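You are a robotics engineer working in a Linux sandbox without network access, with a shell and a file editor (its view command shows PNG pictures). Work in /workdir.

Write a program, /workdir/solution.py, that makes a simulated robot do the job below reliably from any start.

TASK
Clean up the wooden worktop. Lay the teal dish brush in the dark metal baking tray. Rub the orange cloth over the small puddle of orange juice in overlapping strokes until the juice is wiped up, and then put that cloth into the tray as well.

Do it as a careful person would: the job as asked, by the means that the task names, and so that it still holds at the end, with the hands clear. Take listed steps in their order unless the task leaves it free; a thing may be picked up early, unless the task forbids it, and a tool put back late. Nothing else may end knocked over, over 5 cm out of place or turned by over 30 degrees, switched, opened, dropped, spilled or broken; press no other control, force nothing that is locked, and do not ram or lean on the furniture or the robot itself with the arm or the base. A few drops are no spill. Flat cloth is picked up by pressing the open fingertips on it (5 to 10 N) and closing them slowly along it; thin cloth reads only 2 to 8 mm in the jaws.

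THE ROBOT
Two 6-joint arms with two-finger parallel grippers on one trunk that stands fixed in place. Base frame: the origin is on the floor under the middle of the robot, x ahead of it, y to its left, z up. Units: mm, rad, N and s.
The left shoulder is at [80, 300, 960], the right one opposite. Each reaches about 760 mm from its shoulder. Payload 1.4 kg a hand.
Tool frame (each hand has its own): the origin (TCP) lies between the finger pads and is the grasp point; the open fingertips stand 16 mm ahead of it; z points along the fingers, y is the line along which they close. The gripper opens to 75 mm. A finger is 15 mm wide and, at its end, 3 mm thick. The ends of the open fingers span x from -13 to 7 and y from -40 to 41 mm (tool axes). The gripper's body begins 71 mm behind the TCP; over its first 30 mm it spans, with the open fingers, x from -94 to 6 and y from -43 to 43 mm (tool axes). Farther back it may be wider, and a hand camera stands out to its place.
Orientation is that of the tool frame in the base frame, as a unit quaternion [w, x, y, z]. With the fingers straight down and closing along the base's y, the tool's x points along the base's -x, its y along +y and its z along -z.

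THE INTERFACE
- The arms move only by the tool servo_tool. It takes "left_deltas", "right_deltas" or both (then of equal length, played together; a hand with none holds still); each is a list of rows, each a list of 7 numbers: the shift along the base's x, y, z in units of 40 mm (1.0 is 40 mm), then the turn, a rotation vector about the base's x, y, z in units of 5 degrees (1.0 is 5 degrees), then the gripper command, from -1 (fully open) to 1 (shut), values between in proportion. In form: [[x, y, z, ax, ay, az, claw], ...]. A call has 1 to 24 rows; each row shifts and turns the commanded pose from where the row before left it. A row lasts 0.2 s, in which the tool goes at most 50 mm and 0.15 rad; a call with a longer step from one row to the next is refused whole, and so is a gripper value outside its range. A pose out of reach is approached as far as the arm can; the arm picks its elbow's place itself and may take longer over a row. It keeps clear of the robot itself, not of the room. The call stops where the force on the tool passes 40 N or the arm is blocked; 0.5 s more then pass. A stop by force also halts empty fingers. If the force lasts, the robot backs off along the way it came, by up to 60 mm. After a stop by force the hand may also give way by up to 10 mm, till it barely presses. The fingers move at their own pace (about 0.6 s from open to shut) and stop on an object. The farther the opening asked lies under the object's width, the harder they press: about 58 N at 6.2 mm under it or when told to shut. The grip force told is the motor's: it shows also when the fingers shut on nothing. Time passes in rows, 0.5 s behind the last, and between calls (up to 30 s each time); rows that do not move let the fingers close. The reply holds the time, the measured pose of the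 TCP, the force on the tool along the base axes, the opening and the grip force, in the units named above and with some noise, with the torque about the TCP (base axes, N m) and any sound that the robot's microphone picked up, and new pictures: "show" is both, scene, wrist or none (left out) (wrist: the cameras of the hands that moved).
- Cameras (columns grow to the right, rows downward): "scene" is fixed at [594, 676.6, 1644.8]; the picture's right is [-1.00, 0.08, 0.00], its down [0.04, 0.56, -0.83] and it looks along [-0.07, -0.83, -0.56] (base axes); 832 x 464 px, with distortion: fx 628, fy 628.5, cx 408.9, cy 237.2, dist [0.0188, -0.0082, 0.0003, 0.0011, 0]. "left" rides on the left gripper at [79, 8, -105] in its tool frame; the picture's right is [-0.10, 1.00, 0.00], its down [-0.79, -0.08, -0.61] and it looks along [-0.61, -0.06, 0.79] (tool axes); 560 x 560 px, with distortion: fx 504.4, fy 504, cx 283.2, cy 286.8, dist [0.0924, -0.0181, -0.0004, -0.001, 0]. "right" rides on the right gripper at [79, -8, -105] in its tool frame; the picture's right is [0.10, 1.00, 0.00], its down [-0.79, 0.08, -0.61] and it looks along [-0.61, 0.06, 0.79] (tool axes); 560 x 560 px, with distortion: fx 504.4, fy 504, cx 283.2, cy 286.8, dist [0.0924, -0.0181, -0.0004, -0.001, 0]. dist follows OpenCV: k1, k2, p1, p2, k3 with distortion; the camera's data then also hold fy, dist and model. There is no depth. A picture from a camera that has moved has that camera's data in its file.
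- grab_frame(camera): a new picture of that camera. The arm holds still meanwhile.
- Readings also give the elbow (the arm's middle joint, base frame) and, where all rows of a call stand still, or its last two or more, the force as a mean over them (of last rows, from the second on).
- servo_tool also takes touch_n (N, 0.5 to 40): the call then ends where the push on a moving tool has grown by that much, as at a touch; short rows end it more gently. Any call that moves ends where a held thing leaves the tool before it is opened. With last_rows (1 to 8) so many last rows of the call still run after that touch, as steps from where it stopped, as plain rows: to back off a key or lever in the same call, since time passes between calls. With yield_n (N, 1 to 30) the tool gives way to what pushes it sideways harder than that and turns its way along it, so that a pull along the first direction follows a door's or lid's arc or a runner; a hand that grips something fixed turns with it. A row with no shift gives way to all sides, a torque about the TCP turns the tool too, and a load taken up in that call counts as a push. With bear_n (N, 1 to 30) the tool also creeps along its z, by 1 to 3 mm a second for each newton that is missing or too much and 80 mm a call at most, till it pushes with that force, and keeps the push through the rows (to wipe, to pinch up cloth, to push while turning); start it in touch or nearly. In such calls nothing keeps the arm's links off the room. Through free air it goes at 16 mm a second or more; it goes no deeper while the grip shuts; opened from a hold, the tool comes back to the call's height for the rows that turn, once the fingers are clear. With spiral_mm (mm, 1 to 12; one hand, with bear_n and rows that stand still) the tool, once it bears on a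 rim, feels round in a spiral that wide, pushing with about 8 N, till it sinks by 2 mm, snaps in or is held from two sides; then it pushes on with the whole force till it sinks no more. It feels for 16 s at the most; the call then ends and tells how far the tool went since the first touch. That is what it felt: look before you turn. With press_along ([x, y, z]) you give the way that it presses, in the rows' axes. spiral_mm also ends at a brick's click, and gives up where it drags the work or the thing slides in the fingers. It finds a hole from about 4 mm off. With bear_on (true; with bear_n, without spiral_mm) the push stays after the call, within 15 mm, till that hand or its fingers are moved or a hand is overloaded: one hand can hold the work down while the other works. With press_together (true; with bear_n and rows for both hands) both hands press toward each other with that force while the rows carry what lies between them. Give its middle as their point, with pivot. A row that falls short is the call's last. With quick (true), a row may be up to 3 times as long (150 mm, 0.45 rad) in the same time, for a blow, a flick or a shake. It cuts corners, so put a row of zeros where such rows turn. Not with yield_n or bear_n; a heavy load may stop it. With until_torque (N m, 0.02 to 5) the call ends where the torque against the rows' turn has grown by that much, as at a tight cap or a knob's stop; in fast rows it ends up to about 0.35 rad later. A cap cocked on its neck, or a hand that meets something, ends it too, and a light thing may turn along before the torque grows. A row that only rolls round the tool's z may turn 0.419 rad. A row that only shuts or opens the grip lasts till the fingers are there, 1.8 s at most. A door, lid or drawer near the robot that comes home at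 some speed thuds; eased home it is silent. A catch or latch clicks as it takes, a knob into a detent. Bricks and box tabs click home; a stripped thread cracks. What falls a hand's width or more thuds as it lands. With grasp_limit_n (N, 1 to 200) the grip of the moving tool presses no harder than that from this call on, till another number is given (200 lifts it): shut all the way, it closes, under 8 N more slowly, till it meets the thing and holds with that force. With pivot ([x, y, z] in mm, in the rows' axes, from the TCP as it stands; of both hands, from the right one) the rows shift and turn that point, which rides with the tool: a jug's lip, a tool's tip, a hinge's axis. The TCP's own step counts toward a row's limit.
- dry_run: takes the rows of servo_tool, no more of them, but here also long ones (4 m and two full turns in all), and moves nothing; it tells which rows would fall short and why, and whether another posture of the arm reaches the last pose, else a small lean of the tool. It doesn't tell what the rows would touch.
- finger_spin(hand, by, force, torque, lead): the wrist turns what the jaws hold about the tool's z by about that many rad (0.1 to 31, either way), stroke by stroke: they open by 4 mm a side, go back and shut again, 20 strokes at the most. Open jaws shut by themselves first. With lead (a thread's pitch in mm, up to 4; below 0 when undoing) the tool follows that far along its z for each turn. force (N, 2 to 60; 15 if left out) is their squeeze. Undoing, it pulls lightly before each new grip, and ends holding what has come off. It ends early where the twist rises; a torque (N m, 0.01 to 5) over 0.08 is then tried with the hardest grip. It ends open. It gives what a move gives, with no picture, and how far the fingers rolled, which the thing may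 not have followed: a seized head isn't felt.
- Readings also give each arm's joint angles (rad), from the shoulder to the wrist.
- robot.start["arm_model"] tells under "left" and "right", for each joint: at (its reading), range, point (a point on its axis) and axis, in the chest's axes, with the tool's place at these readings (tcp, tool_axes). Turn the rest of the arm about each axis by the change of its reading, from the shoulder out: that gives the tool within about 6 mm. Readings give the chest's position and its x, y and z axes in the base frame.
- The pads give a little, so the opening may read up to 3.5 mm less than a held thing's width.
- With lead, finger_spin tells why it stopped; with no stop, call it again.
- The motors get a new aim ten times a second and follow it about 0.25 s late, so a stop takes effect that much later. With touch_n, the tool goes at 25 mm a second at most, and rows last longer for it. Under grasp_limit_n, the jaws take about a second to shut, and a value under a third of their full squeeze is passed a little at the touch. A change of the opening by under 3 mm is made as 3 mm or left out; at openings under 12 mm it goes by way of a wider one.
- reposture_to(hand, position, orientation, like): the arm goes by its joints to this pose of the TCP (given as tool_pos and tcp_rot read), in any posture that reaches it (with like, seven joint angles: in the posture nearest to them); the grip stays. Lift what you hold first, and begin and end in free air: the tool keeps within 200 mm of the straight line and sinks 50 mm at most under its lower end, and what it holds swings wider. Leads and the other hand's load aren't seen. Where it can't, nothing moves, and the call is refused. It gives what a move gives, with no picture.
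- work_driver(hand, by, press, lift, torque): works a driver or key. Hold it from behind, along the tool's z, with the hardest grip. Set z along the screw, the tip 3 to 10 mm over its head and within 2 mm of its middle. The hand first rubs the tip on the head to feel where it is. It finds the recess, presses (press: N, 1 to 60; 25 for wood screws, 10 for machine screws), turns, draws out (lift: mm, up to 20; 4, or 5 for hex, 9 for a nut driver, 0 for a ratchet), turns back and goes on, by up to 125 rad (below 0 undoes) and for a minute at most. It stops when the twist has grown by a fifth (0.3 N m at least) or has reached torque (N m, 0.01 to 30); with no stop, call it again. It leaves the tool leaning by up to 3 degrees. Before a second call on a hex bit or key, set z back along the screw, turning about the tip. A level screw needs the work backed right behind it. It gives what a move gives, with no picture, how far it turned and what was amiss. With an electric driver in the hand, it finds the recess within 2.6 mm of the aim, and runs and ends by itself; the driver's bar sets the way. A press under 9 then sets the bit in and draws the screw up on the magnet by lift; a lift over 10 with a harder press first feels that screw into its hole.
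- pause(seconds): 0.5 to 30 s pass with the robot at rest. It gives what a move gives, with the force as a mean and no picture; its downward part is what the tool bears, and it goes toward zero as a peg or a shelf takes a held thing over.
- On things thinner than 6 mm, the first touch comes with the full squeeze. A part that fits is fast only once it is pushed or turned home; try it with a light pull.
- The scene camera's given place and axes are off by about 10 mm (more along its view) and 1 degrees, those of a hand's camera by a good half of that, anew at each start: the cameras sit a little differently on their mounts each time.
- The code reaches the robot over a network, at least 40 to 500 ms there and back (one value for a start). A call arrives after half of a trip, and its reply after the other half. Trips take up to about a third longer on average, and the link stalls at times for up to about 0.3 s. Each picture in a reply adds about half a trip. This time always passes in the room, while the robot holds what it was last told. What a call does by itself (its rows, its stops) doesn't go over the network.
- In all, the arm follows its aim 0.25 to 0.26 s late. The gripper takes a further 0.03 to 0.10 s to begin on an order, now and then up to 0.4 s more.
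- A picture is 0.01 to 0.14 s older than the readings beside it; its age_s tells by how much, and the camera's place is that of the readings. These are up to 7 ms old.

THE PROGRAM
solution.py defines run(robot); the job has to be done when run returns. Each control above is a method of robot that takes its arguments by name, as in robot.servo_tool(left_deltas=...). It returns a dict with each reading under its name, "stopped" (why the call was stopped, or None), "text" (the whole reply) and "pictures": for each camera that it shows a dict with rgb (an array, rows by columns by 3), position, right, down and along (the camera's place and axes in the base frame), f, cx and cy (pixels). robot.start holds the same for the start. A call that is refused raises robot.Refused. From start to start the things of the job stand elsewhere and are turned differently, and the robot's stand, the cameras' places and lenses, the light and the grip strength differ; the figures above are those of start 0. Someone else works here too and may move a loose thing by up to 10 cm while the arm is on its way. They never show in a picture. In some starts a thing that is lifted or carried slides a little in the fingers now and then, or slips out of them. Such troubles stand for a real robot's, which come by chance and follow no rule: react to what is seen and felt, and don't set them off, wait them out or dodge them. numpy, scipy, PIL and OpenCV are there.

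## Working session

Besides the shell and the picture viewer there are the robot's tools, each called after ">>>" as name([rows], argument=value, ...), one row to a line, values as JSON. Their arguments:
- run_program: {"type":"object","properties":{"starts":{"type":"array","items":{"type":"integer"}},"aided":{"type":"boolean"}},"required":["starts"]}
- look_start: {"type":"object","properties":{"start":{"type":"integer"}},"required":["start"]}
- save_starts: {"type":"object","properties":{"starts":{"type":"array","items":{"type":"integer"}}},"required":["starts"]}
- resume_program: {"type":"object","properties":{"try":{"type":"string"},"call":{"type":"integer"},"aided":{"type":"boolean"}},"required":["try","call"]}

Start 0 reads:
clock: 0.0
left_tool_pos: [393.3, 297.4, 888.4]
left_tcp_rot: [-0.008, 0.004, 1.0, -0.004]
left_contact_force: [-0.1, -0.4, -0.5]
left_ft_torque: [-0.03, 0.0, -0.01]
left_width: 75.0
left_grip_force: 0.2
left_joint angles: [0.005, 0.464, 0.0, 1.62, 1.073, 1.564, -0.003]
left_elbow: [198.0, 299.1, 1195.9]
right_tool_pos: [244.4, -602.3, 881.2]
right_tcp_rot: [0.001, 0.001, 1.0, 0.003]
right_contact_force: [0.6, -0.2, -0.5]
right_ft_torque: [-0.06, 0.01, 0.01]
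right_width: 75.0
right_grip_force: 0.1
right_joint angles: [-0.925, 0.466, 0.0, 1.642, 1.035, 1.567, -0.923]
right_elbow: [142.9, -411.0, 1196.1]
chest position: [0.0, 0.1, 960.1]
chest axes: [[1.0, 0.0, 0.0], [0.0, 1.0, 0.0], [0.0, 0.0, 1.0]]
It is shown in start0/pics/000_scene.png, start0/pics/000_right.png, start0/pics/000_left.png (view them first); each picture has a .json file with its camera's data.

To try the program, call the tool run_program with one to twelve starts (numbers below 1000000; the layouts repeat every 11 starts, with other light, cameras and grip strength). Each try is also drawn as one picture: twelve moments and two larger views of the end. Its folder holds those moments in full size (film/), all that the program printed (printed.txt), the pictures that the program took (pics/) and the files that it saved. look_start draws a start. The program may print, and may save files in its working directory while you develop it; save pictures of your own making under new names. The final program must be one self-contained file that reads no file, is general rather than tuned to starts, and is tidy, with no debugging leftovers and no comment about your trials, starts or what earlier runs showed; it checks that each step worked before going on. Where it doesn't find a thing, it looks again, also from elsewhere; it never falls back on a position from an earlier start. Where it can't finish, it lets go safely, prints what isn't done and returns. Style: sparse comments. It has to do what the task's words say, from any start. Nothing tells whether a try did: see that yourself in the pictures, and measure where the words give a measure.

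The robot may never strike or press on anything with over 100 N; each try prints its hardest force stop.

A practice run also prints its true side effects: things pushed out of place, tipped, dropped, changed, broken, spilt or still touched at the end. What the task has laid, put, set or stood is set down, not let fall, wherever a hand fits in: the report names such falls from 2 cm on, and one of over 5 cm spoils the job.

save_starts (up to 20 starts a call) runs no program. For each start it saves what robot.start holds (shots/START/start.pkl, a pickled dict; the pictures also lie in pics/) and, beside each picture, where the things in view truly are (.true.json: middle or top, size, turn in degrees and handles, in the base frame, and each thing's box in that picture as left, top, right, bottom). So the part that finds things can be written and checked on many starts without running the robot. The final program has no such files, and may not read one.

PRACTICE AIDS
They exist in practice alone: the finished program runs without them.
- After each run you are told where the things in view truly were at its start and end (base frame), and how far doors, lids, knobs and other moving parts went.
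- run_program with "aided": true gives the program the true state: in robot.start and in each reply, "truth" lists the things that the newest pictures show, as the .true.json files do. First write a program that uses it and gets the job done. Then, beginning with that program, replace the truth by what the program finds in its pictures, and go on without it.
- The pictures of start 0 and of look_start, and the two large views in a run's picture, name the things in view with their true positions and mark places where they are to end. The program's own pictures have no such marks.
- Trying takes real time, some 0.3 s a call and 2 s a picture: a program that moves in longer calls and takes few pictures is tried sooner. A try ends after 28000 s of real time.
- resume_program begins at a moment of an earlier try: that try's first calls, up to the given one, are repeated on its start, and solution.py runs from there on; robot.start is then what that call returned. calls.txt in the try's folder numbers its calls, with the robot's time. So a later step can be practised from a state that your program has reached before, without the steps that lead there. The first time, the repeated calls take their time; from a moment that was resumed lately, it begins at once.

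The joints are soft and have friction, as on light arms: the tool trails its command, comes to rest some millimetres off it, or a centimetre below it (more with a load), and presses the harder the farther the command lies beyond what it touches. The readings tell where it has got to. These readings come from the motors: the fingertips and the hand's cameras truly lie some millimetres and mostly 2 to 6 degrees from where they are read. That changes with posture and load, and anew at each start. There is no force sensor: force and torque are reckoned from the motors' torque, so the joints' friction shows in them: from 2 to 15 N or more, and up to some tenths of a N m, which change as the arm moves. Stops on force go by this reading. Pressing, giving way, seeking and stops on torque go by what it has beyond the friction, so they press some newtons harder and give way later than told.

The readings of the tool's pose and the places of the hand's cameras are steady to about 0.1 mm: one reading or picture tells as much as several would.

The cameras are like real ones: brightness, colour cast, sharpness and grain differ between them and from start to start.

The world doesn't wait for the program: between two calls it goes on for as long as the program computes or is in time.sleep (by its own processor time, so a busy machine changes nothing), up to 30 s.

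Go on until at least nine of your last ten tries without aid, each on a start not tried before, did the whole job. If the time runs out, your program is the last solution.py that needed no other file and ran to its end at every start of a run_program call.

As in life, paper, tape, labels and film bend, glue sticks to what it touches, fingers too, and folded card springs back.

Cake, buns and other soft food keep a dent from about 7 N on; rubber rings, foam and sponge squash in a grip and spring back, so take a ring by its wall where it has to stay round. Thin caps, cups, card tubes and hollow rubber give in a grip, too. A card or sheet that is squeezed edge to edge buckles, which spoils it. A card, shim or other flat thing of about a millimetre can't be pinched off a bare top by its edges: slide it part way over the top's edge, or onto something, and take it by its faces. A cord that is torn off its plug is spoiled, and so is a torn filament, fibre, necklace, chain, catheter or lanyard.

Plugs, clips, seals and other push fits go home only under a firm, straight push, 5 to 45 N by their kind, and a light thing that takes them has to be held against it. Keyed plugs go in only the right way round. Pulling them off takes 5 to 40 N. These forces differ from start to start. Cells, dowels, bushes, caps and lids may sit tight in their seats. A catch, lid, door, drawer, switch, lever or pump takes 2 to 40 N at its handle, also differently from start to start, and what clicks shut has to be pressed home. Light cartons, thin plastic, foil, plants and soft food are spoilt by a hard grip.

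```bash
cd /workdir; ls -laR . | head -50; cat start0/pics/*.json; nproc; free -g; python3 -c "import numpy, scipy, cv2, PIL; print(numpy.__version__, scipy.__version__, cv2.__version__, PIL.__version__)"; python3 --version
```

```text
.:
total 16
drwxr-xr-x  4 agent agent 4096 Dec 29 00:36 .
drwxr-xr-x 22 root  root  4096 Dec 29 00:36 ..
drwxr-xr-x  2 agent agent 4096 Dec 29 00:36 pics
drwxr-xr-x  3 agent agent 4096 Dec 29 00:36 start0

./pics:
total 8
drwxr-xr-x 2 agent agent 4096 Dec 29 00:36 .
drwxr-xr-x 4 agent agent 4096 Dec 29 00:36 ..

./start0:
total 12
drwxr-xr-x 3 agent agent 4096 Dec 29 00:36 .
drwxr-xr-x 4 agent agent 4096 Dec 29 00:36 ..
drwxr-xr-x 2 agent agent 4096 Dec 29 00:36 pics

./start0/pics:
total 1316
drwxr-xr-x 2 agent agent   4096 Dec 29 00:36 .
drwxr-xr-x 3 agent agent   4096 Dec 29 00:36 ..
-rw-r--r-- 1 agent agent    273 Jan  1  1970 000_left.json
-rw-r--r-- 1 agent agent 306882 Jan  1  1970 000_left.png
-rw-r--r-- 1 agent agent    274 Jan  1  1970 000_right.json
-rw-r--r-- 1 agent agent 413753 Jan  1  1970 000_right.png
-rw-r--r-- 1 agent agent    274 Jan  1  1970 000_scene.json
-rw-r--r-- 1 agent agent 598243 Jan  1  1970 000_scene.png
{"position": [316.1, 307.5, 995.1], "right": [0.1068, 0.9942, -0.0092], "down": [0.7953, -0.08, 0.601], "along": [0.5968, -0.0715, -0.7993], "f": 504.4, "cx": 283.2, "cy": 286.8, "fy": 504.0, "dist": [0.0924, -0.0181, -0.0004, -0.001, 0], "model": "radial", "age_s": 0.019}{"position": [164.9, -609.4, 986.4], "right": [-0.0948, 0.9955, 0.0046], "down": [0.7859, 0.0719, 0.6141], "along": [0.611, 0.0618, -0.7892], "f": 504.4, "cx": 283.2, "cy": 286.8, "fy": 504.0, "dist": [0.0924, -0.0181, -0.0004, -0.001, 0], "model": "radial", "age_s": 0.029}{"position": [594.0, 676.6, 1644.8], "right": [-0.9968, 0.0794, 0.0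], "down": [0.0443, 0.5558, -0.8301], "along": [-0.0659, -0.8275, -0.5576], "f": 628.0, "cx": 408.9, "cy": 237.2, "fy": 628.5, "dist": [0.0188, -0.0082, 0.0003, 0.0011, 0], "model": "radial", "age_s": 0.076}2
               total        used        free      shared  buff/cache   available
Mem:               3           0           3           0           0           3
Swap:              0           0           0
2.3.5 1.16.1 4.12.0 12.3.0
Python 3.13.15
```

View /workdir/start0/pics/000_scene.png

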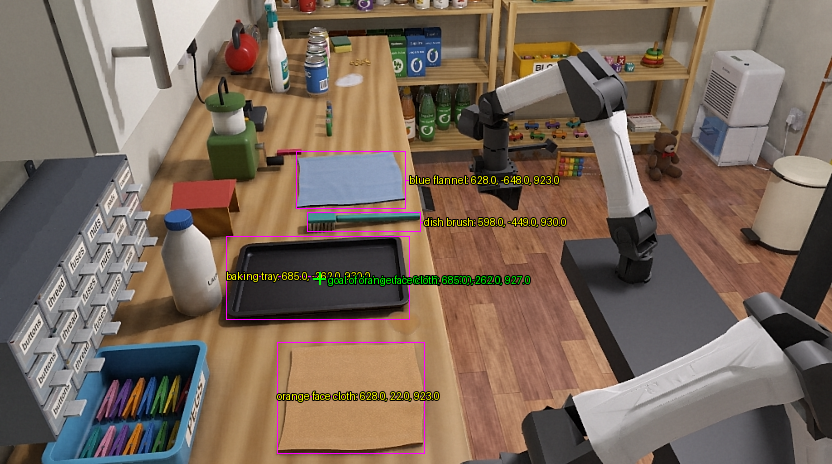

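View /workdir/start0/pics/000_right.png

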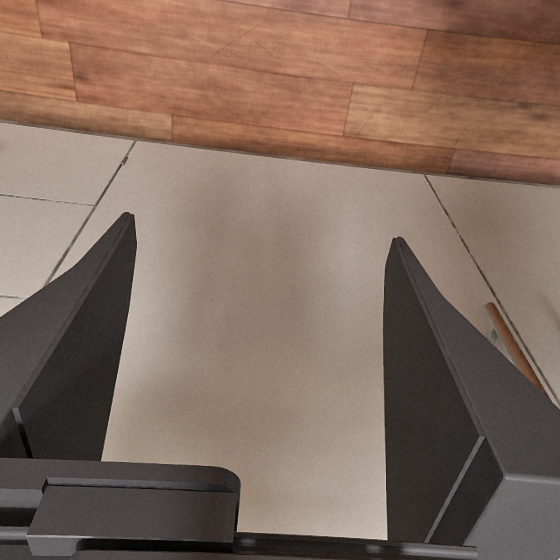

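View /workdir/start0/pics/000_left.png

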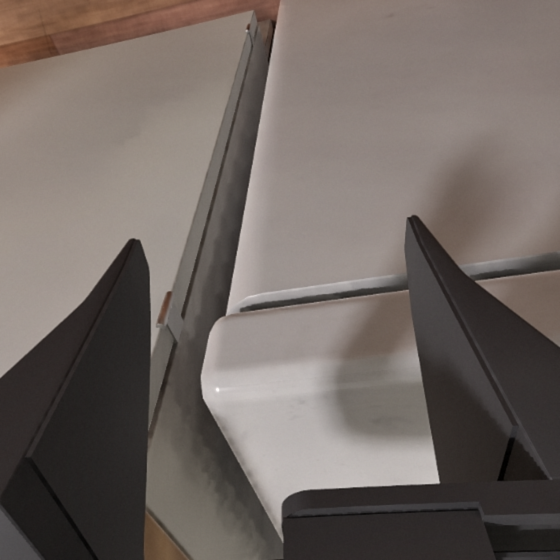

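>>> save_starts(starts=[0,1,2,3,4,5,6,7,8,9,10,11,12,13,14,15,16,17,18,19])

```text
shots/0: start.pkl, pics/000_scene.true.json, pics/000_right.true.json, pics/000_left.true.json
shots/1: start.pkl, pics/000_scene.true.json, pics/000_right.true.json, pics/000_left.true.json
shots/2: start.pkl, pics/000_scene.true.json, pics/000_right.true.json, pics/000_left.true.json
shots/3: start.pkl, pics/000_scene.true.json, pics/000_right.true.json, pics/000_left.true.json
shots/4: start.pkl, pics/000_scene.true.json, pics/000_right.true.json, pics/000_left.true.json
shots/5: start.pkl, pics/000_scene.true.json, pics/000_right.true.json, pics/000_left.true.json
shots/6: start.pkl, pics/000_scene.true.json, pics/000_right.true.json, pics/000_left.true.json
shots/7: start.pkl, pics/000_scene.true.json, pics/000_right.true.json, pics/000_left.true.json
shots/8: start.pkl, pics/000_scene.true.json, pics/000_right.true.json, pics/000_left.true.json
shots/9: start.pkl, pics/000_scene.true.json, pics/000_right.true.json, pics/000_left.true.json
shots/10: start.pkl, pics/000_scene.true.json, pics/000_right.true.json, pics/000_left.true.json
shots/11: start.pkl, pics/000_scene.true.json, pics/000_right.true.json, pics/000_left.true.json
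shots/12: start.pkl, pics/000_scene.true.json, pics/000_right.true.json, pics/000_left.true.json
shots/13: start.pkl, pics/000_scene.true.json, pics/000_right.true.json, pics/000_left.true.json
shots/14: start.pkl, pics/000_scene.true.json, pics/000_right.true.json, pics/000_left.true.json
shots/15: start.pkl, pics/000_scene.true.json, pics/000_right.true.json, pics/000_left.true.json
shots/16: start.pkl, pics/000_scene.true.json, pics/000_right.true.json, pics/000_left.true.json
shots/17: start.pkl, pics/000_scene.true.json, pics/000_right.true.json, pics/000_left.true.json
shots/18: start.pkl, pics/000_scene.true.json, pics/000_right.true.json, pics/000_left.true.json
shots/19: start.pkl, pics/000_scene.true.json, pics/000_right.true.json, pics/000_left.true.json
```

```bash
cd /workdir; ls shots/0 shots/0/pics; cat shots/0/pics/*.true.json; python3 -c "
import pickle
d=pickle.load(open('shots/0/start.pkl','rb'))
for k,v in d.items():
    if k=='pictures':
        for c,p in v.items(): print(c,{a:(b if a!='rgb' else b.shape) for a,b in p.items()})
    else: print(k,':',v)
"
python3 -c "
from PIL import Image
for n,rng in enumerate([range(0,6),range(6,12),range(12,18)]):
    W=Image.new('RGB',(832*2,464*3))
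    for i,s in enumerate(rng):
        W.paste(Image.open(f'shots/{s}/pics/000_scene.png'),((i%2)*832,(i//2)*464))
    W.save(f'pics/m{n}.png')
"
```

```text
shots/0:
pics
start.pkl

shots/0/pics:
000_left.json
000_left.png
000_left.true.json
000_right.json
000_right.png
000_right.true.json
000_scene.json
000_scene.png
000_scene.true.json
{"time_s": 0.0, "things": [{"name": "dish brush", "centre": [598.0, -449.0, 930.0], "size": [240.0, 32.0, 28.0], "yaw": 4.0, "tilt": 4, "foot_top_z": [908.0, 952.0]}, {"name": "baking tray", "centre": [685.0, -262.0, 930.0], "size": [300.0, 200.0, 20.0], "yaw": -180.0, "tilt": 0, "foot_top_z": [920.0, 940.0]}, {"name": "orange face cloth", "centre": [628.0, 22.0, 923.0], "corners": [[528.0, -75.0, 923.0], [727.0, -82.0, 923.0], [733.0, 116.0, 923.0], [534.0, 122.0, 923.0]], "top_z": 926.0, "own_corners": [[727.0, -82.0, 923.0], [733.0, 116.0, 923.0], [534.0, 122.0, 923.0], [528.0, -75.0, 923.0]], "lies_open": 1.0}, {"name": "blue flannel", "centre": [628.0, -648.0, 923.0], "corners": [[505.0, -536.0, 923.0], [517.0, -775.0, 925.0], [759.0, -765.0, 924.0], [747.0, -526.0, 923.0]], "top_z": 925.0, "own_corners": [[759.0, -765.0, 924.0], [747.0, -526.0, 923.0], [505.0, -536.0, 923.0], [517.0, -775.0, 925.0]], "lies_open": 1.0}]}{"time_s": 0.0, "things": [{"name": "dish brush", "centre": [598.0, -449.0, 930.0], "size": [240.0, 32.0, 28.0], "yaw": 4.0, "tilt": 4, "foot_top_z": [908.0, 952.0]}, {"name": "baking tray", "centre": [685.0, -262.0, 930.0], "size": [300.0, 200.0, 20.0], "yaw": -180.0, "tilt": 0, "foot_top_z": [920.0, 940.0]}, {"name": "orange face cloth", "centre": [628.0, 22.0, 923.0], "corners": [[528.0, -75.0, 923.0], [727.0, -82.0, 923.0], [733.0, 116.0, 923.0], [534.0, 122.0, 923.0]], "top_z": 926.0, "own_corners": [[727.0, -82.0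, 923.0], [733.0, 116.0, 923.0], [534.0, 122.0, 923.0], [528.0, -75.0, 923.0]], "lies_open": 1.0}, {"name": "blue flannel", "centre": [628.0, -648.0, 923.0], "corners": [[505.0, -536.0, 923.0], [517.0, -775.0, 925.0], [759.0, -765.0, 924.0], [747.0, -526.0, 923.0]], "top_z": 925.0, "own_corners": [[759.0, -765.0, 924.0], [747.0, -526.0, 923.0], [505.0, -536.0, 923.0], [517.0, -775.0, 925.0]], "lies_open": 1.0}]}{"time_s": 0.0, "things": [{"name": "dish brush", "centre": [598.0, -449.0, 930.0], "size": [240.0, 32.0, 28.0], "yaw": 4.0, "tilt": 4, "foot_top_z": [908.0, 952.0], "box": [307, 212, 420, 231]}, {"name": "baking tray", "centre": [685.0, -262.0, 930.0], "size": [300.0, 200.0, 20.0], "yaw": -180.0, "tilt": 0, "foot_top_z": [920.0, 940.0], "box": [226, 236, 409, 319]}, {"name": "orange face cloth", "centre": [628.0, 22.0, 923.0], "corners": [[528.0, -75.0, 923.0], [727.0, -82.0, 923.0], [733.0, 116.0, 923.0], [534.0, 122.0, 923.0]], "top_z": 926.0, "own_corners": [[727.0, -82.0, 923.0], [733.0, 116.0, 923.0], [534.0, 122.0, 923.0], [528.0, -75.0, 923.0]], "lies_open": 1.0, "box": [277, 342, 424, 453]}, {"name": "blue flannel", "centre": [628.0, -648.0, 923.0], "corners": [[505.0, -536.0, 923.0], [517.0, -775.0, 925.0], [759.0, -765.0, 924.0], [747.0, -526.0, 923.0]], "top_z": 925.0, "own_corners": [[759.0, -765.0, 924.0], [747.0, -526.0, 923.0], [505.0, -536.0, 923.0], [517.0, -775.0, 925.0]], "lies_open": 1.0, "box": [296, 151, 405, 208]}]}stopped : None
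text : clock: 0.0
left_tool_pos: [393.3, 297.4, 888.4]
left_tcp_rot: [-0.008, 0.004, 1.0, -0.004]
left_contact_force: [-0.1, -0.4, -0.5]
left_ft_torque: [-0.03, 0.0, -0.01]
left_width: 75.0
left_grip_force: 0.2
left_joint angles: [0.005, 0.464, 0.0, 1.62, 1.073, 1.564, -0.003]
left_elbow: [198.0, 299.1, 1195.9]
right_tool_pos: [244.4, -602.3, 881.2]
right_tcp_rot: [0.001, 0.001, 1.0, 0.003]
right_contact_force: [0.6, -0.2, -0.5]
right_ft_torque: [-0.06, 0.01, 0.01]
right_width: 75.0
right_grip_force: 0.1
right_joint angles: [-0.925, 0.466, 0.0, 1.642, 1.035, 1.567, -0.923]
right_elbow: [142.9, -411.0, 1196.1]
chest position: [0.0, 0.1, 960.1]
chest axes: [[1.0, 0.0, 0.0], [0.0, 1.0, 0.0], [0.0, 0.0, 1.0]]
clock : 0.0
left_tool_pos : [393.3, 297.4, 888.4]
left_tcp_rot : [-0.008, 0.004, 1.0, -0.004]
left_contact_force : [-0.1, -0.4, -0.5]
left_ft_torque : [-0.03, 0.0, -0.01]
left_width : 75.0
left_grip_force : 0.2
left_joint angles : [0.005, 0.464, 0.0, 1.62, 1.073, 1.564, -0.003]
left_elbow : [198.0, 299.1, 1195.9]
right_tool_pos : [244.4, -602.3, 881.2]
right_tcp_rot : [0.001, 0.001, 1.0, 0.003]
right_contact_force : [0.6, -0.2, -0.5]
right_ft_torque : [-0.06, 0.01, 0.01]
right_width : 75.0
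right_grip_force : 0.1
right_joint angles : [-0.925, 0.466, 0.0, 1.642, 1.035, 1.567, -0.923]
right_elbow : [142.9, -411.0, 1196.1]
chest position : [0.0, 0.1, 960.1]
chest axes : [[1.0, 0.0, 0.0], [0.0, 1.0, 0.0], [0.0, 0.0, 1.0]]
scene {'position': array([ 594. ,  676.6, 1644.8]), 'right': array([-0.9968,  0.0794,  0.    ]), 'down': array([ 0.0443,  0.5558, -0.8301]), 'along': array([-0.0659, -0.8275, -0.5576]), 'f': 628.0, 'cx': 408.9, 'cy': 237.2, 'fy': 628.5, 'dist': array([ 0.0188, -0.0082,  0.0003,  0.0011,  0.    ]), 'model': 'radial', 'age_s': 0.076, 'rgb': (464, 832, 3)}
right {'position': array([ 164.9, -609.4,  986.4]), 'right': array([-0.0948,  0.9955,  0.0046]), 'down': array([0.7859, 0.0719, 0.6141]), 'along': array([ 0.611 ,  0.0618, -0.7892]), 'f': 504.4, 'cx': 283.2, 'cy': 286.8, 'fy': 504.0, 'dist': array([ 0.0924, -0.0181, -0.0004, -0.001 ,  0.    ]), 'model': 'radial', 'age_s': 0.029, 'rgb': (560, 560, 3)}
left {'position': array([316.1, 307.5, 995.1]), 'right': array([ 0.1068,  0.9942, -0.0092]), 'down': array([ 0.7953, -0.08  ,  0.601 ]), 'along': array([ 0.5968, -0.0715, -0.7993]), 'f': 504.4, 'cx': 283.2, 'cy': 286.8, 'fy': 504.0, 'dist': array([ 0.0924, -0.0181, -0.0004, -0.001 ,  0.    ]), 'model': 'radial', 'age_s': 0.019, 'rgb': (560, 560, 3)}
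arm_model : {'left': {'at': [0.00506, 0.46426, 0.0, 1.62001, 1.07268, 1.56347, -0.00384], 'range': [[-2.58309, 3.01942], [-1.53589, 2.05949], [0.0, 0.0], [0.03491, 3.05433], [-1.53589, 1.53589], [0.03491, 3.10669], [-2.05949, 2.05949]], 'point': [[60.0, 300.0, -40.9], [80.0, 299.9, 0.0], [80.0, 299.9, 0.0], [198.2, 299.3, 236.0], [441.1, 298.1, 167.9], [479.4, 297.9, 93.3], [439.4, 297.8, 58.6]], 'axis': [[0.0, 0.0, -1.0], [0.005, 1.0, 0.0], [0.0, 0.0, 0.0], [0.005, 1.0, 0.0], [0.005, 1.0, 0.0], [0.9999, -0.005, -0.0154], [0.0154, 0.0073, 0.9999]], 'slides': [False, False, False, False, False, False, False], 'tcp': [393.4, 297.3, -71.7], 'tool_axes': [[-0.9998, 0.0088, 0.0154], [0.0087, 0.9999, -0.0075], [-0.0154, -0.0073, -0.9999]]}, 'right': {'at': [-0.9259, 0.46653, 0.0, 1.64305, 1.03515, 1.56661, -0.92398], 'range': [[-2.58309, 3.01942], [-1.53589, 2.05949], [0.0, 0.0], [0.03491, 3.05433], [-1.53589, 1.53589], [0.03491, 3.10669], [-2.05949, 2.05949]], 'point': [[60.0, -300.0, -40.9], [72.0, -316.0, 0.0], [72.0, -316.0, 0.0], [143.4, -410.9, 235.8], [288.4, -603.5, 161.5], [311.9, -634.9, 87.4], [288.2, -603.2, 52.2]], 'axis': [[0.0, 0.0, 1.0], [0.7991, 0.6011, 0.0], [0.0, 0.0, 0.0], [0.7991, 0.6011, 0.0], [0.7991, 0.6011, 0.0], [-0.6011, 0.7991, 0.0032], [0.0014, 0.0051, -1.0]], 'slides': [False, False, False, False, False, False, False], 'tcp': [244.4, -602.4, -78.8], 'tool_axes': [[-1.0, 0.0019, -0.0014], [0.0019, 1.0, 0.0051], [0.0014, 0.0051, -1.0]]}}
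```

View /workdir/pics/m0.png

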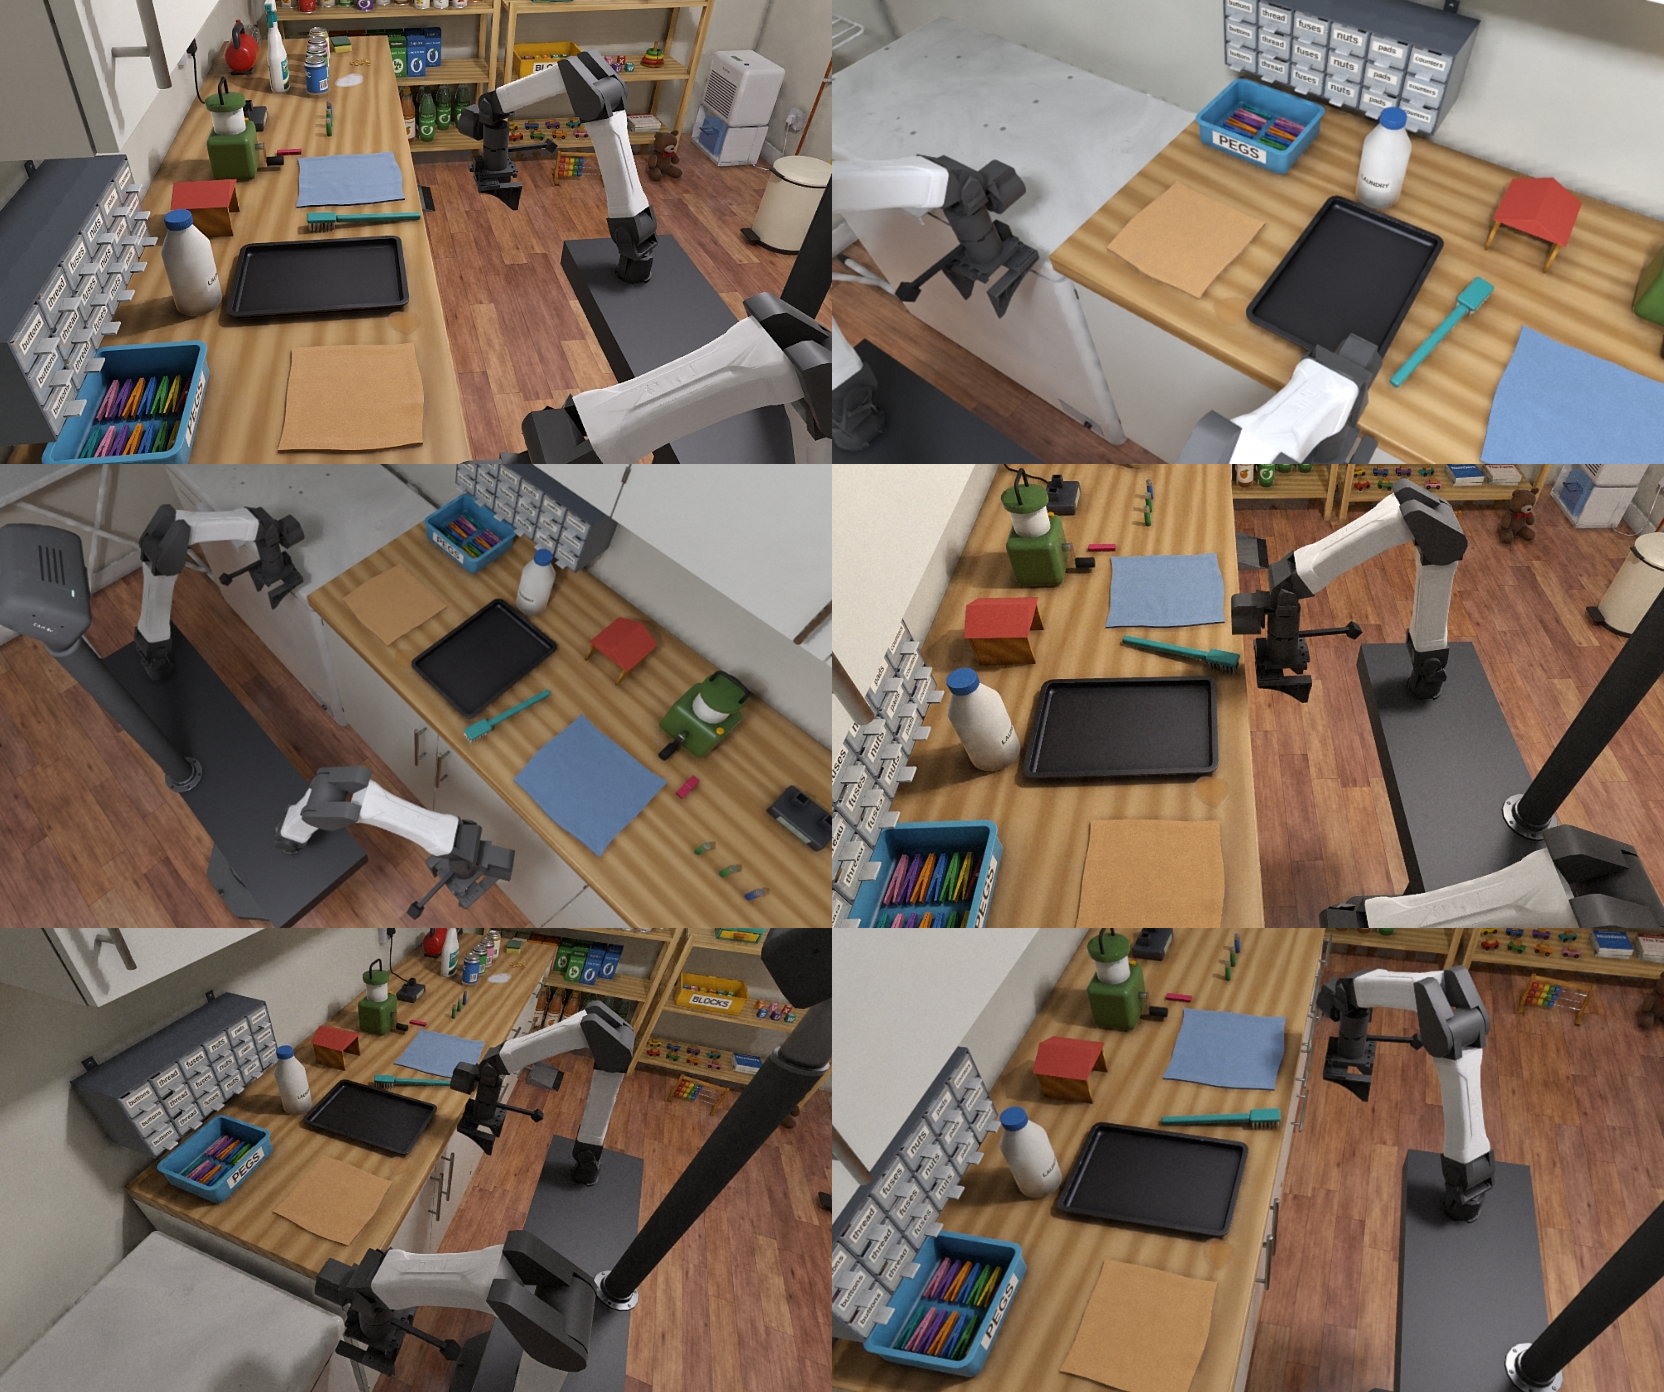

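View /workdir/pics/m1.png

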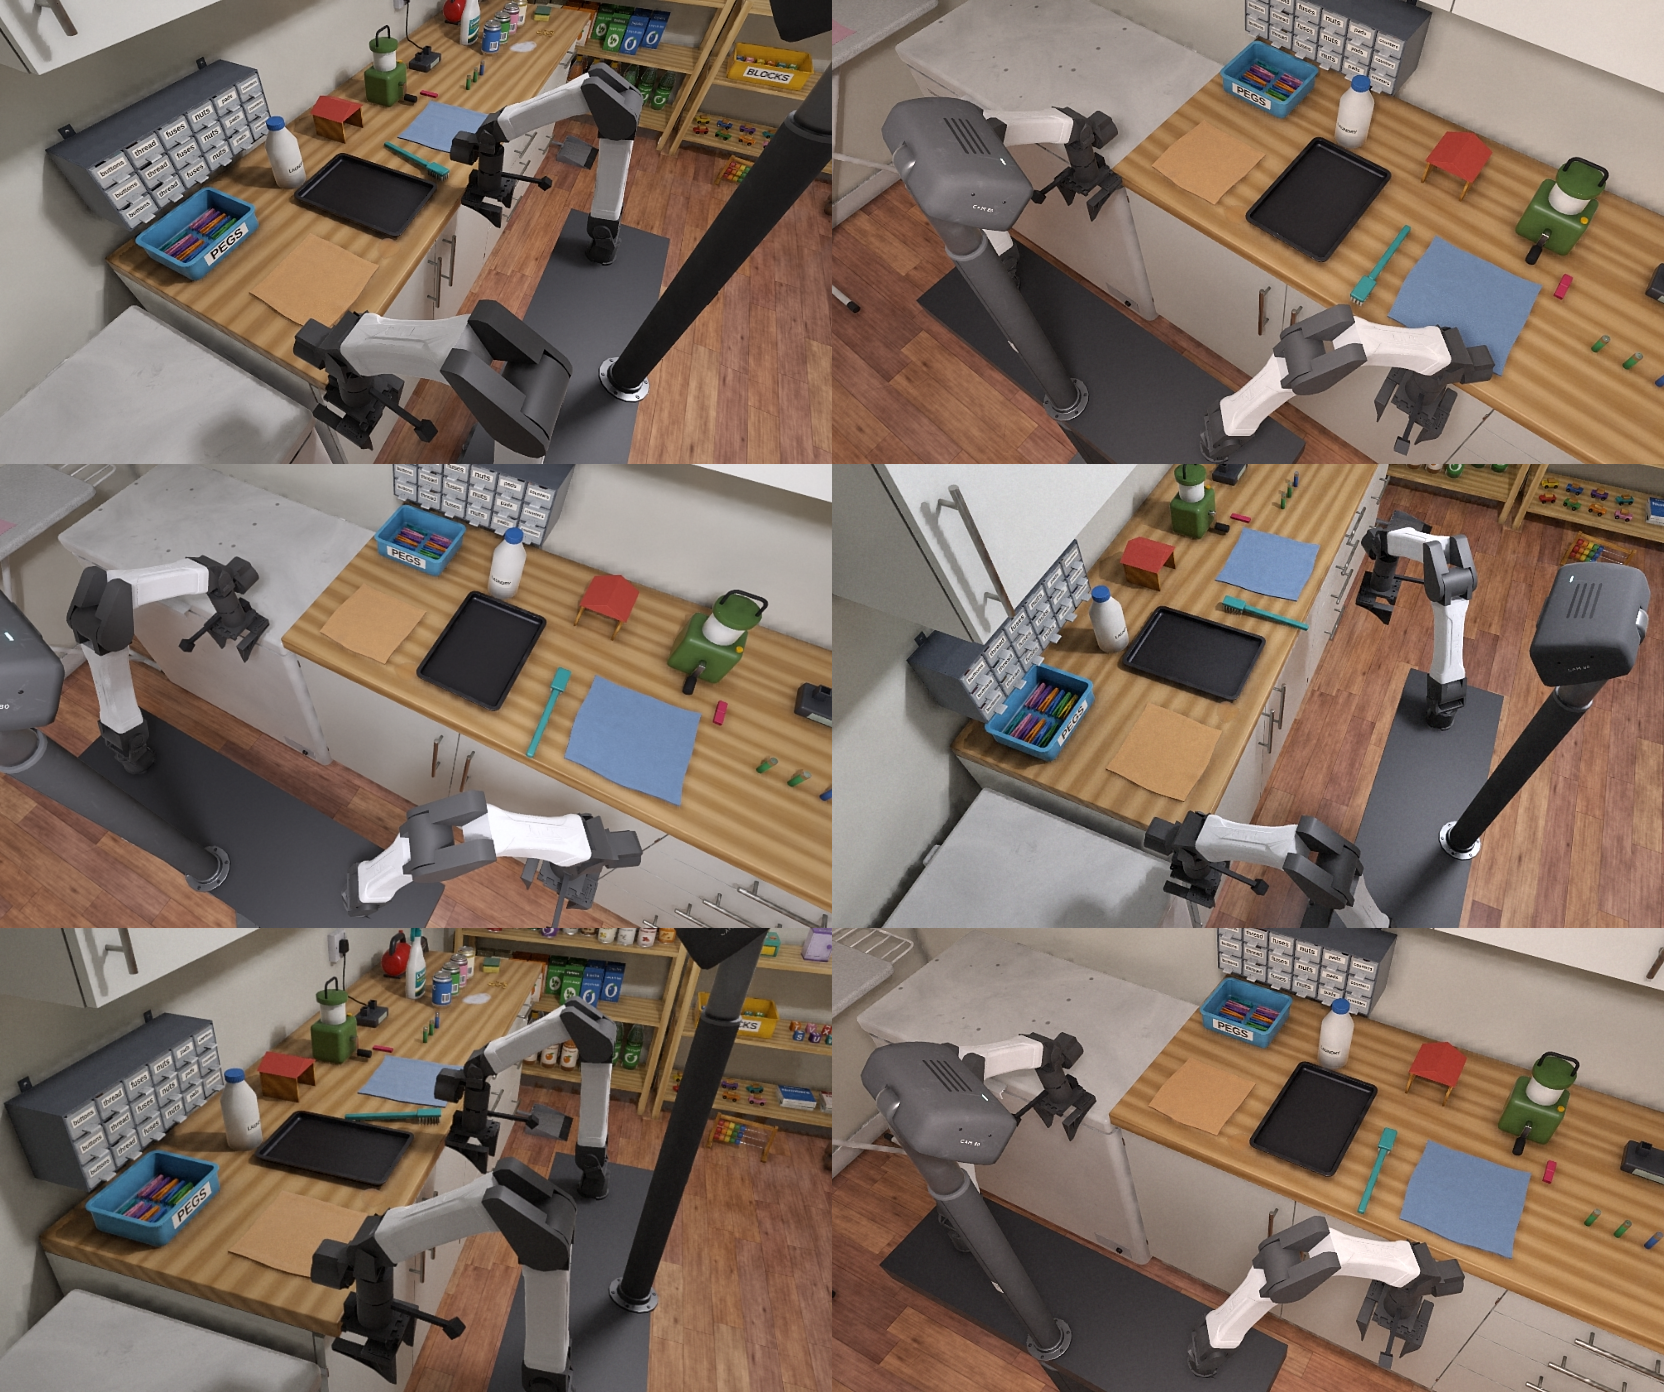

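```bash
cd /workdir; cat > lib0.py <<'E'
import pickle, json, numpy as np, cv2
def load(s): return pickle.load(open(f'shots/{s}/start.pkl','rb'))
def truth(s):
    out={}
    for c in ('left','right','scene'):
        for t in json.load(open(f'shots/{s}/pics/000_{c}.true.json'))['things']: out[t['name']]=t
    return out
def project(p,P):
    P=np.asarray(P,float); d=P-np.asarray(p['position'])
    z=d@np.asarray(p['along']); x=d@np.asarray(p['right'])/z; y=d@np.asarray(p['down'])/z
    k1,k2,p1,p2,k3=p['dist']; r2=x*x+y*y; k=1+k1*r2+k2*r2*r2+k3*r2**3
    xd=x*k+2*p1*x*y+p2*(r2+2*x*x); yd=y*k+p1*(r2+2*y*y)+2*p2*x*y
    u=p['f']*xd+p['cx']; v=p['fy']*yd+p['cy']
    bad=(z<=0)|(r2>2)
    return np.stack([np.where(bad,-1e4,u),np.where(bad,-1e4,v)],-1)
def ortho(p,z,x0=400,x1=1000,y0=-850,y1=300,res=1.0):
    xs=np.arange(x1,x0,-res); ys=np.arange(y1,y0,-res)
    X,Y=np.meshgrid(xs,ys,indexing='ij')
    uv=project(p,np.stack([X,Y,np.full_like(X,z)],-1)).astype(np.float32)
    return cv2.remap(p['rgb'],uv[...,0],uv[...,1],cv2.INTER_CUBIC)
E
python3 -c "
from lib0 import *
for s in range(20):
    d=load(s); t=truth(s)
    print(s,'L',d['left_tool_pos'],'R',d['right_tool_pos'],'chest',d['chest position'],'cam',d['pictures']['scene']['position'],d['pictures']['scene']['f'],d['pictures']['scene']['rgb'].shape)
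    print('    ',[(k[:6],v['centre'],v.get('yaw'),v.get('size')) for k,v in t.items()])
from PIL import Image
W=Image.new('RGB',(800*2,450*4))
for s in range(8):
    im=ortho(load(s)['pictures']['scene'],920,x0=420,x1=870,y0=-550,y1=250)
    W.paste(Image.fromarray(im),((s%2)*800,(s//2)*450))
W.save('pics/o0.png')
"
```

```text
0 L [393.3, 297.4, 888.4] R [244.4, -602.3, 881.2] chest [0.0, 0.1, 960.1] cam [ 594.   676.6 1644.8] 628.0 (464, 832, 3)
     [('dish b', [598.0, -449.0, 930.0], 4.0, [240.0, 32.0, 28.0]), ('baking', [685.0, -262.0, 930.0], -180.0, [300.0, 200.0, 20.0]), ('orange', [628.0, 22.0, 923.0], None, None), ('blue f', [628.0, -648.0, 923.0], None, None)]
1 L [305.7, 300.8, 884.9] R [306.3, -301.6, 884.4] chest [0.1, 0.2, 960.1] cam [   6.3 -404.3 1726.2] 628.0 (464, 832, 3)
     [('dish b', [613.0, -376.0, 930.0], -14.0, [240.0, 32.0, 28.0]), ('baking', [635.0, -212.0, 930.0], -180.0, [300.0, 200.0, 20.0]), ('orange', [578.0, 72.0, 923.0], None, None), ('blue f', [578.0, -598.0, 923.0], None, None), ('right ', [459.0, -499.0, 511.0], None, None)]
2 L [397.9, 299.6, 884.5] R [246.4, -603.5, 888.6] chest [0.0, 0.0, 959.9] cam [  22.1 -767.5 2177.5] 592.3 (464, 832, 3)
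     [('dish b', [614.0, -416.0, 930.0], 170.0, [240.0, 32.0, 28.0]), ('baking', [685.0, -262.0, 930.0], -180.0, [300.0, 200.0, 20.0]), ('orange', [628.0, 22.0, 923.0], None, None), ('blue f', [628.0, -648.0, 923.0], None, None)]
3 L [306.3, 298.0, 884.5] R [307.1, -300.1, 884.2] chest [0.1, 0.1, 959.9] cam [ 502.9  514.2 1759.2] 612.2 (464, 832, 3)
     [('dish b', [546.0, -343.0, 930.0], 159.0, [240.0, 32.0, 28.0]), ('baking', [635.0, -162.0, 930.0], -180.0, [300.0, 200.0, 20.0]), ('orange', [578.0, 122.0, 923.0], None, None), ('blue f', [578.0, -548.0, 923.0], None, None), ('right ', [459.0, -449.0, 511.0], None, None)]
4 L [304.5, 302.1, 884.1] R [305.8, -301.0, 884.3] chest [0.0, -0.1, 960.0] cam [ 184.4  542.5 1657.4] 408.4 (464, 832, 3)
     [('dish b', [590.0, -400.0, 930.0], 25.0, [240.0, 32.0, 28.0]), ('baking', [635.0, -212.0, 930.0], -180.0, [300.0, 200.0, 20.0]), ('orange', [578.0, 72.0, 923.0], None, None), ('blue f', [578.0, -598.0, 923.0], None, None), ('right ', [459.0, -499.0, 511.0], None, None)]
5 L [306.4, 301.0, 885.7] R [255.8, -592.9, 887.7] chest [-0.1, 0.1, 959.8] cam [ 343.4  435.5 1848. ] 628.0 (464, 832, 3)
     [('dish b', [548.0, -376.0, 930.0], -170.0, [240.0, 32.0, 28.0]), ('baking', [635.0, -212.0, 930.0], -180.0, [300.0, 200.0, 20.0]), ('orange', [578.0, 72.0, 923.0], None, None), ('blue f', [578.0, -598.0, 923.0], None, None), ('right ', [459.0, -499.0, 511.0], None, None)]
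6 L [305.7, 300.0, 885.4] R [308.1, -299.3, 884.7] chest [-0.0, -0.0, 960.1] cam [ 124.   514.  1638.5] 424.3 (464, 832, 3)
     [('dish b', [593.0, -343.0, 930.0], 164.0, [240.0, 32.0, 28.0]), ('baking', [635.0, -162.0, 930.0], -180.0, [300.0, 200.0, 20.0]), ('orange', [578.0, 122.0, 923.0], None, None), ('blue f', [578.0, -548.0, 923.0], None, None), ('right ', [459.0, -449.0, 511.0], None, None)]
7 L [307.2, 299.5, 885.6] R [275.4, -579.7, 887.4] chest [0.0, -0.1, 960.0] cam [-209.2 -563.7 2084.3] 628.0 (464, 832, 3)
     [('dish b', [560.0, -368.0, 930.0], -180.0, [240.0, 32.0, 28.0]), ('baking', [635.0, -162.0, 930.0], -180.0, [300.0, 200.0, 20.0]), ('orange', [578.0, 122.0, 923.0], None, None), ('blue f', [578.0, -548.0, 923.0], None, None), ('green ', [630.0, -800.0, 944.0], 90.0, [14.0, 14.0, 49.0]), ('right ', [459.0, -449.0, 511.0], None, None)]
8 L [393.8, 300.1, 891.3] R [241.4, -605.1, 886.4] chest [0.1, 0.1, 960.0] cam [ -33.2 -463.7 1856.8] 478.6 (464, 832, 3)
     [('dish b', [589.0, -465.0, 930.0], 3.0, [240.0, 32.0, 28.0]), ('baking', [685.0, -262.0, 930.0], -180.0, [300.0, 200.0, 20.0]), ('orange', [628.0, 22.0, 923.0], None, None), ('blue f', [628.0, -648.0, 923.0], None, None)]
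9 L [396.9, 300.0, 885.4] R [261.3, -589.7, 886.3] chest [0.0, -0.1, 960.0] cam [ 198.6  635.6 2118.3] 598.8 (464, 832, 3)
     [('dish b', [565.0, -399.0, 929.0], 2.0, [240.0, 32.0, 28.0]), ('baking', [685.0, -212.0, 930.0], -180.0, [300.0, 200.0, 20.0]), ('orange', [628.0, 72.0, 923.0], None, None), ('blue f', [628.0, -598.0, 923.0], None, None)]
10 L [305.9, 302.3, 885.0] R [306.3, -302.1, 884.6] chest [-0.0, -0.0, 960.1] cam [  97.3  914.7 1729.7] 628.0 (464, 832, 3)
     [('dish b', [560.0, -333.0, 930.0], -162.0, [240.0, 32.0, 28.0]), ('baking', [635.0, -162.0, 930.0], -180.0, [300.0, 200.0, 20.0]), ('orange', [578.0, 122.0, 923.0], None, None), ('blue f', [578.0, -548.0, 923.0], None, None), ('right ', [459.0, -449.0, 511.0], None, None)]
11 L [393.5, 300.3, 886.8] R [242.4, -604.7, 882.0] chest [0.1, -0.2, 959.9] cam [-291.4 -558.2 2069.6] 628.0 (464, 832, 3)
     [('dish b', [598.0, -449.0, 930.0], 4.0, [240.0, 32.0, 28.0]), ('baking', [685.0, -262.0, 930.0], -180.0, [300.0, 200.0, 20.0]), ('orange', [628.0, 22.0, 923.0], None, None), ('blue f', [628.0, -648.0, 923.0], None, None)]
12 L [305.6, 301.3, 884.4] R [305.9, -299.9, 883.9] chest [0.1, -0.0, 960.0] cam [  97.1 -808.7 1978.6] 628.0 (464, 832, 3)
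     [('dish b', [613.0, -376.0, 930.0], -14.0, [240.0, 32.0, 28.0]), ('baking', [635.0, -212.0, 930.0], -180.0, [300.0, 200.0, 20.0]), ('orange', [578.0, 72.0, 923.0], None, None), ('blue f', [578.0, -598.0, 923.0], None, None)]
13 L [398.1, 298.4, 886.3] R [243.2, -601.2, 887.7] chest [-0.0, -0.0, 960.0] cam [ -80.2 -569.1 1761.8] 454.2 (464, 832, 3)
     [('dish b', [614.0, -416.0, 930.0], 170.0, [240.0, 32.0, 28.0]), ('baking', [685.0, -262.0, 930.0], -180.0, [300.0, 200.0, 20.0]), ('orange', [628.0, 22.0, 923.0], None, None), ('blue f', [628.0, -648.0, 923.0], None, None)]
14 L [306.1, 302.3, 884.8] R [307.2, -300.2, 884.2] chest [0.1, 0.0, 960.0] cam [ 174.   632.3 2053.4] 592.5 (464, 832, 3)
     [('dish b', [546.0, -343.0, 930.0], 159.0, [240.0, 32.0, 28.0]), ('baking', [635.0, -162.0, 930.0], -180.0, [300.0, 200.0, 20.0]), ('orange', [578.0, 122.0, 923.0], None, None), ('blue f', [578.0, -548.0, 923.0], None, None), ('right ', [459.0, -449.0, 511.0], None, None)]
15 L [305.8, 302.2, 884.4] R [305.2, -299.8, 884.0] chest [-0.1, -0.1, 959.9] cam [ 283.3  432.1 1796.2] 628.0 (464, 832, 3)
     [('dish b', [590.0, -400.0, 930.0], 25.0, [240.0, 32.0, 28.0]), ('baking', [635.0, -212.0, 930.0], -180.0, [300.0, 200.0, 20.0]), ('orange', [578.0, 72.0, 923.0], None, None), ('blue f', [578.0, -598.0, 923.0], None, None)]
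16 L [306.9, 298.5, 885.1] R [255.5, -593.6, 887.0] chest [0.0, -0.0, 959.9] cam [  13.  -440.6 1859.5] 466.2 (464, 832, 3)
     [('dish b', [548.0, -376.0, 930.0], -170.0, [240.0, 32.0, 28.0]), ('baking', [635.0, -212.0, 930.0], -180.0, [300.0, 200.0, 20.0]), ('orange', [578.0, 72.0, 923.0], None, None), ('blue f', [578.0, -598.0, 923.0], None, None), ('right ', [459.0, -499.0, 511.0], None, None)]
17 L [305.7, 299.9, 885.4] R [308.4, -299.0, 885.1] chest [-0.1, 0.1, 960.1] cam [  94.3  608.5 2034.9] 585.7 (464, 832, 3)
     [('dish b', [593.0, -343.0, 930.0], 164.0, [240.0, 32.0, 28.0]), ('baking', [635.0, -162.0, 930.0], -180.0, [300.0, 200.0, 20.0]), ('orange', [578.0, 122.0, 923.0], None, None), ('blue f', [578.0, -548.0, 923.0], None, None), ('right ', [459.0, -449.0, 511.0], None, None)]
18 L [306.9, 299.3, 884.0] R [275.8, -580.1, 886.6] chest [-0.0, 0.0, 960.0] cam [  178.6 -1157.3  1825.8] 615.9 (464, 832, 3)
     [('dish b', [560.0, -368.0, 930.0], -180.0, [240.0, 32.0, 28.0]), ('baking', [635.0, -162.0, 930.0], -180.0, [300.0, 200.0, 20.0]), ('orange', [578.0, 122.0, 923.0], None, None), ('blue f', [578.0, -548.0, 923.0], None, None), ('green ', [630.0, -800.0, 944.0], 90.0, [14.0, 14.0, 49.0]), ('right ', [459.0, -449.0, 511.0], None, None)]
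19 L [393.2, 298.2, 891.0] R [241.9, -606.6, 888.8] chest [0.0, -0.1, 960.1] cam [ 217.   499.7 1778.5] 428.7 (464, 832, 3)
     [('dish b', [589.0, -465.0, 930.0], 3.0, [240.0, 32.0, 28.0]), ('baking', [685.0, -262.0, 930.0], -180.0, [300.0, 200.0, 20.0]), ('orange', [628.0, 22.0, 923.0], None, None), ('blue f', [628.0, -648.0, 923.0], None, None)]
```

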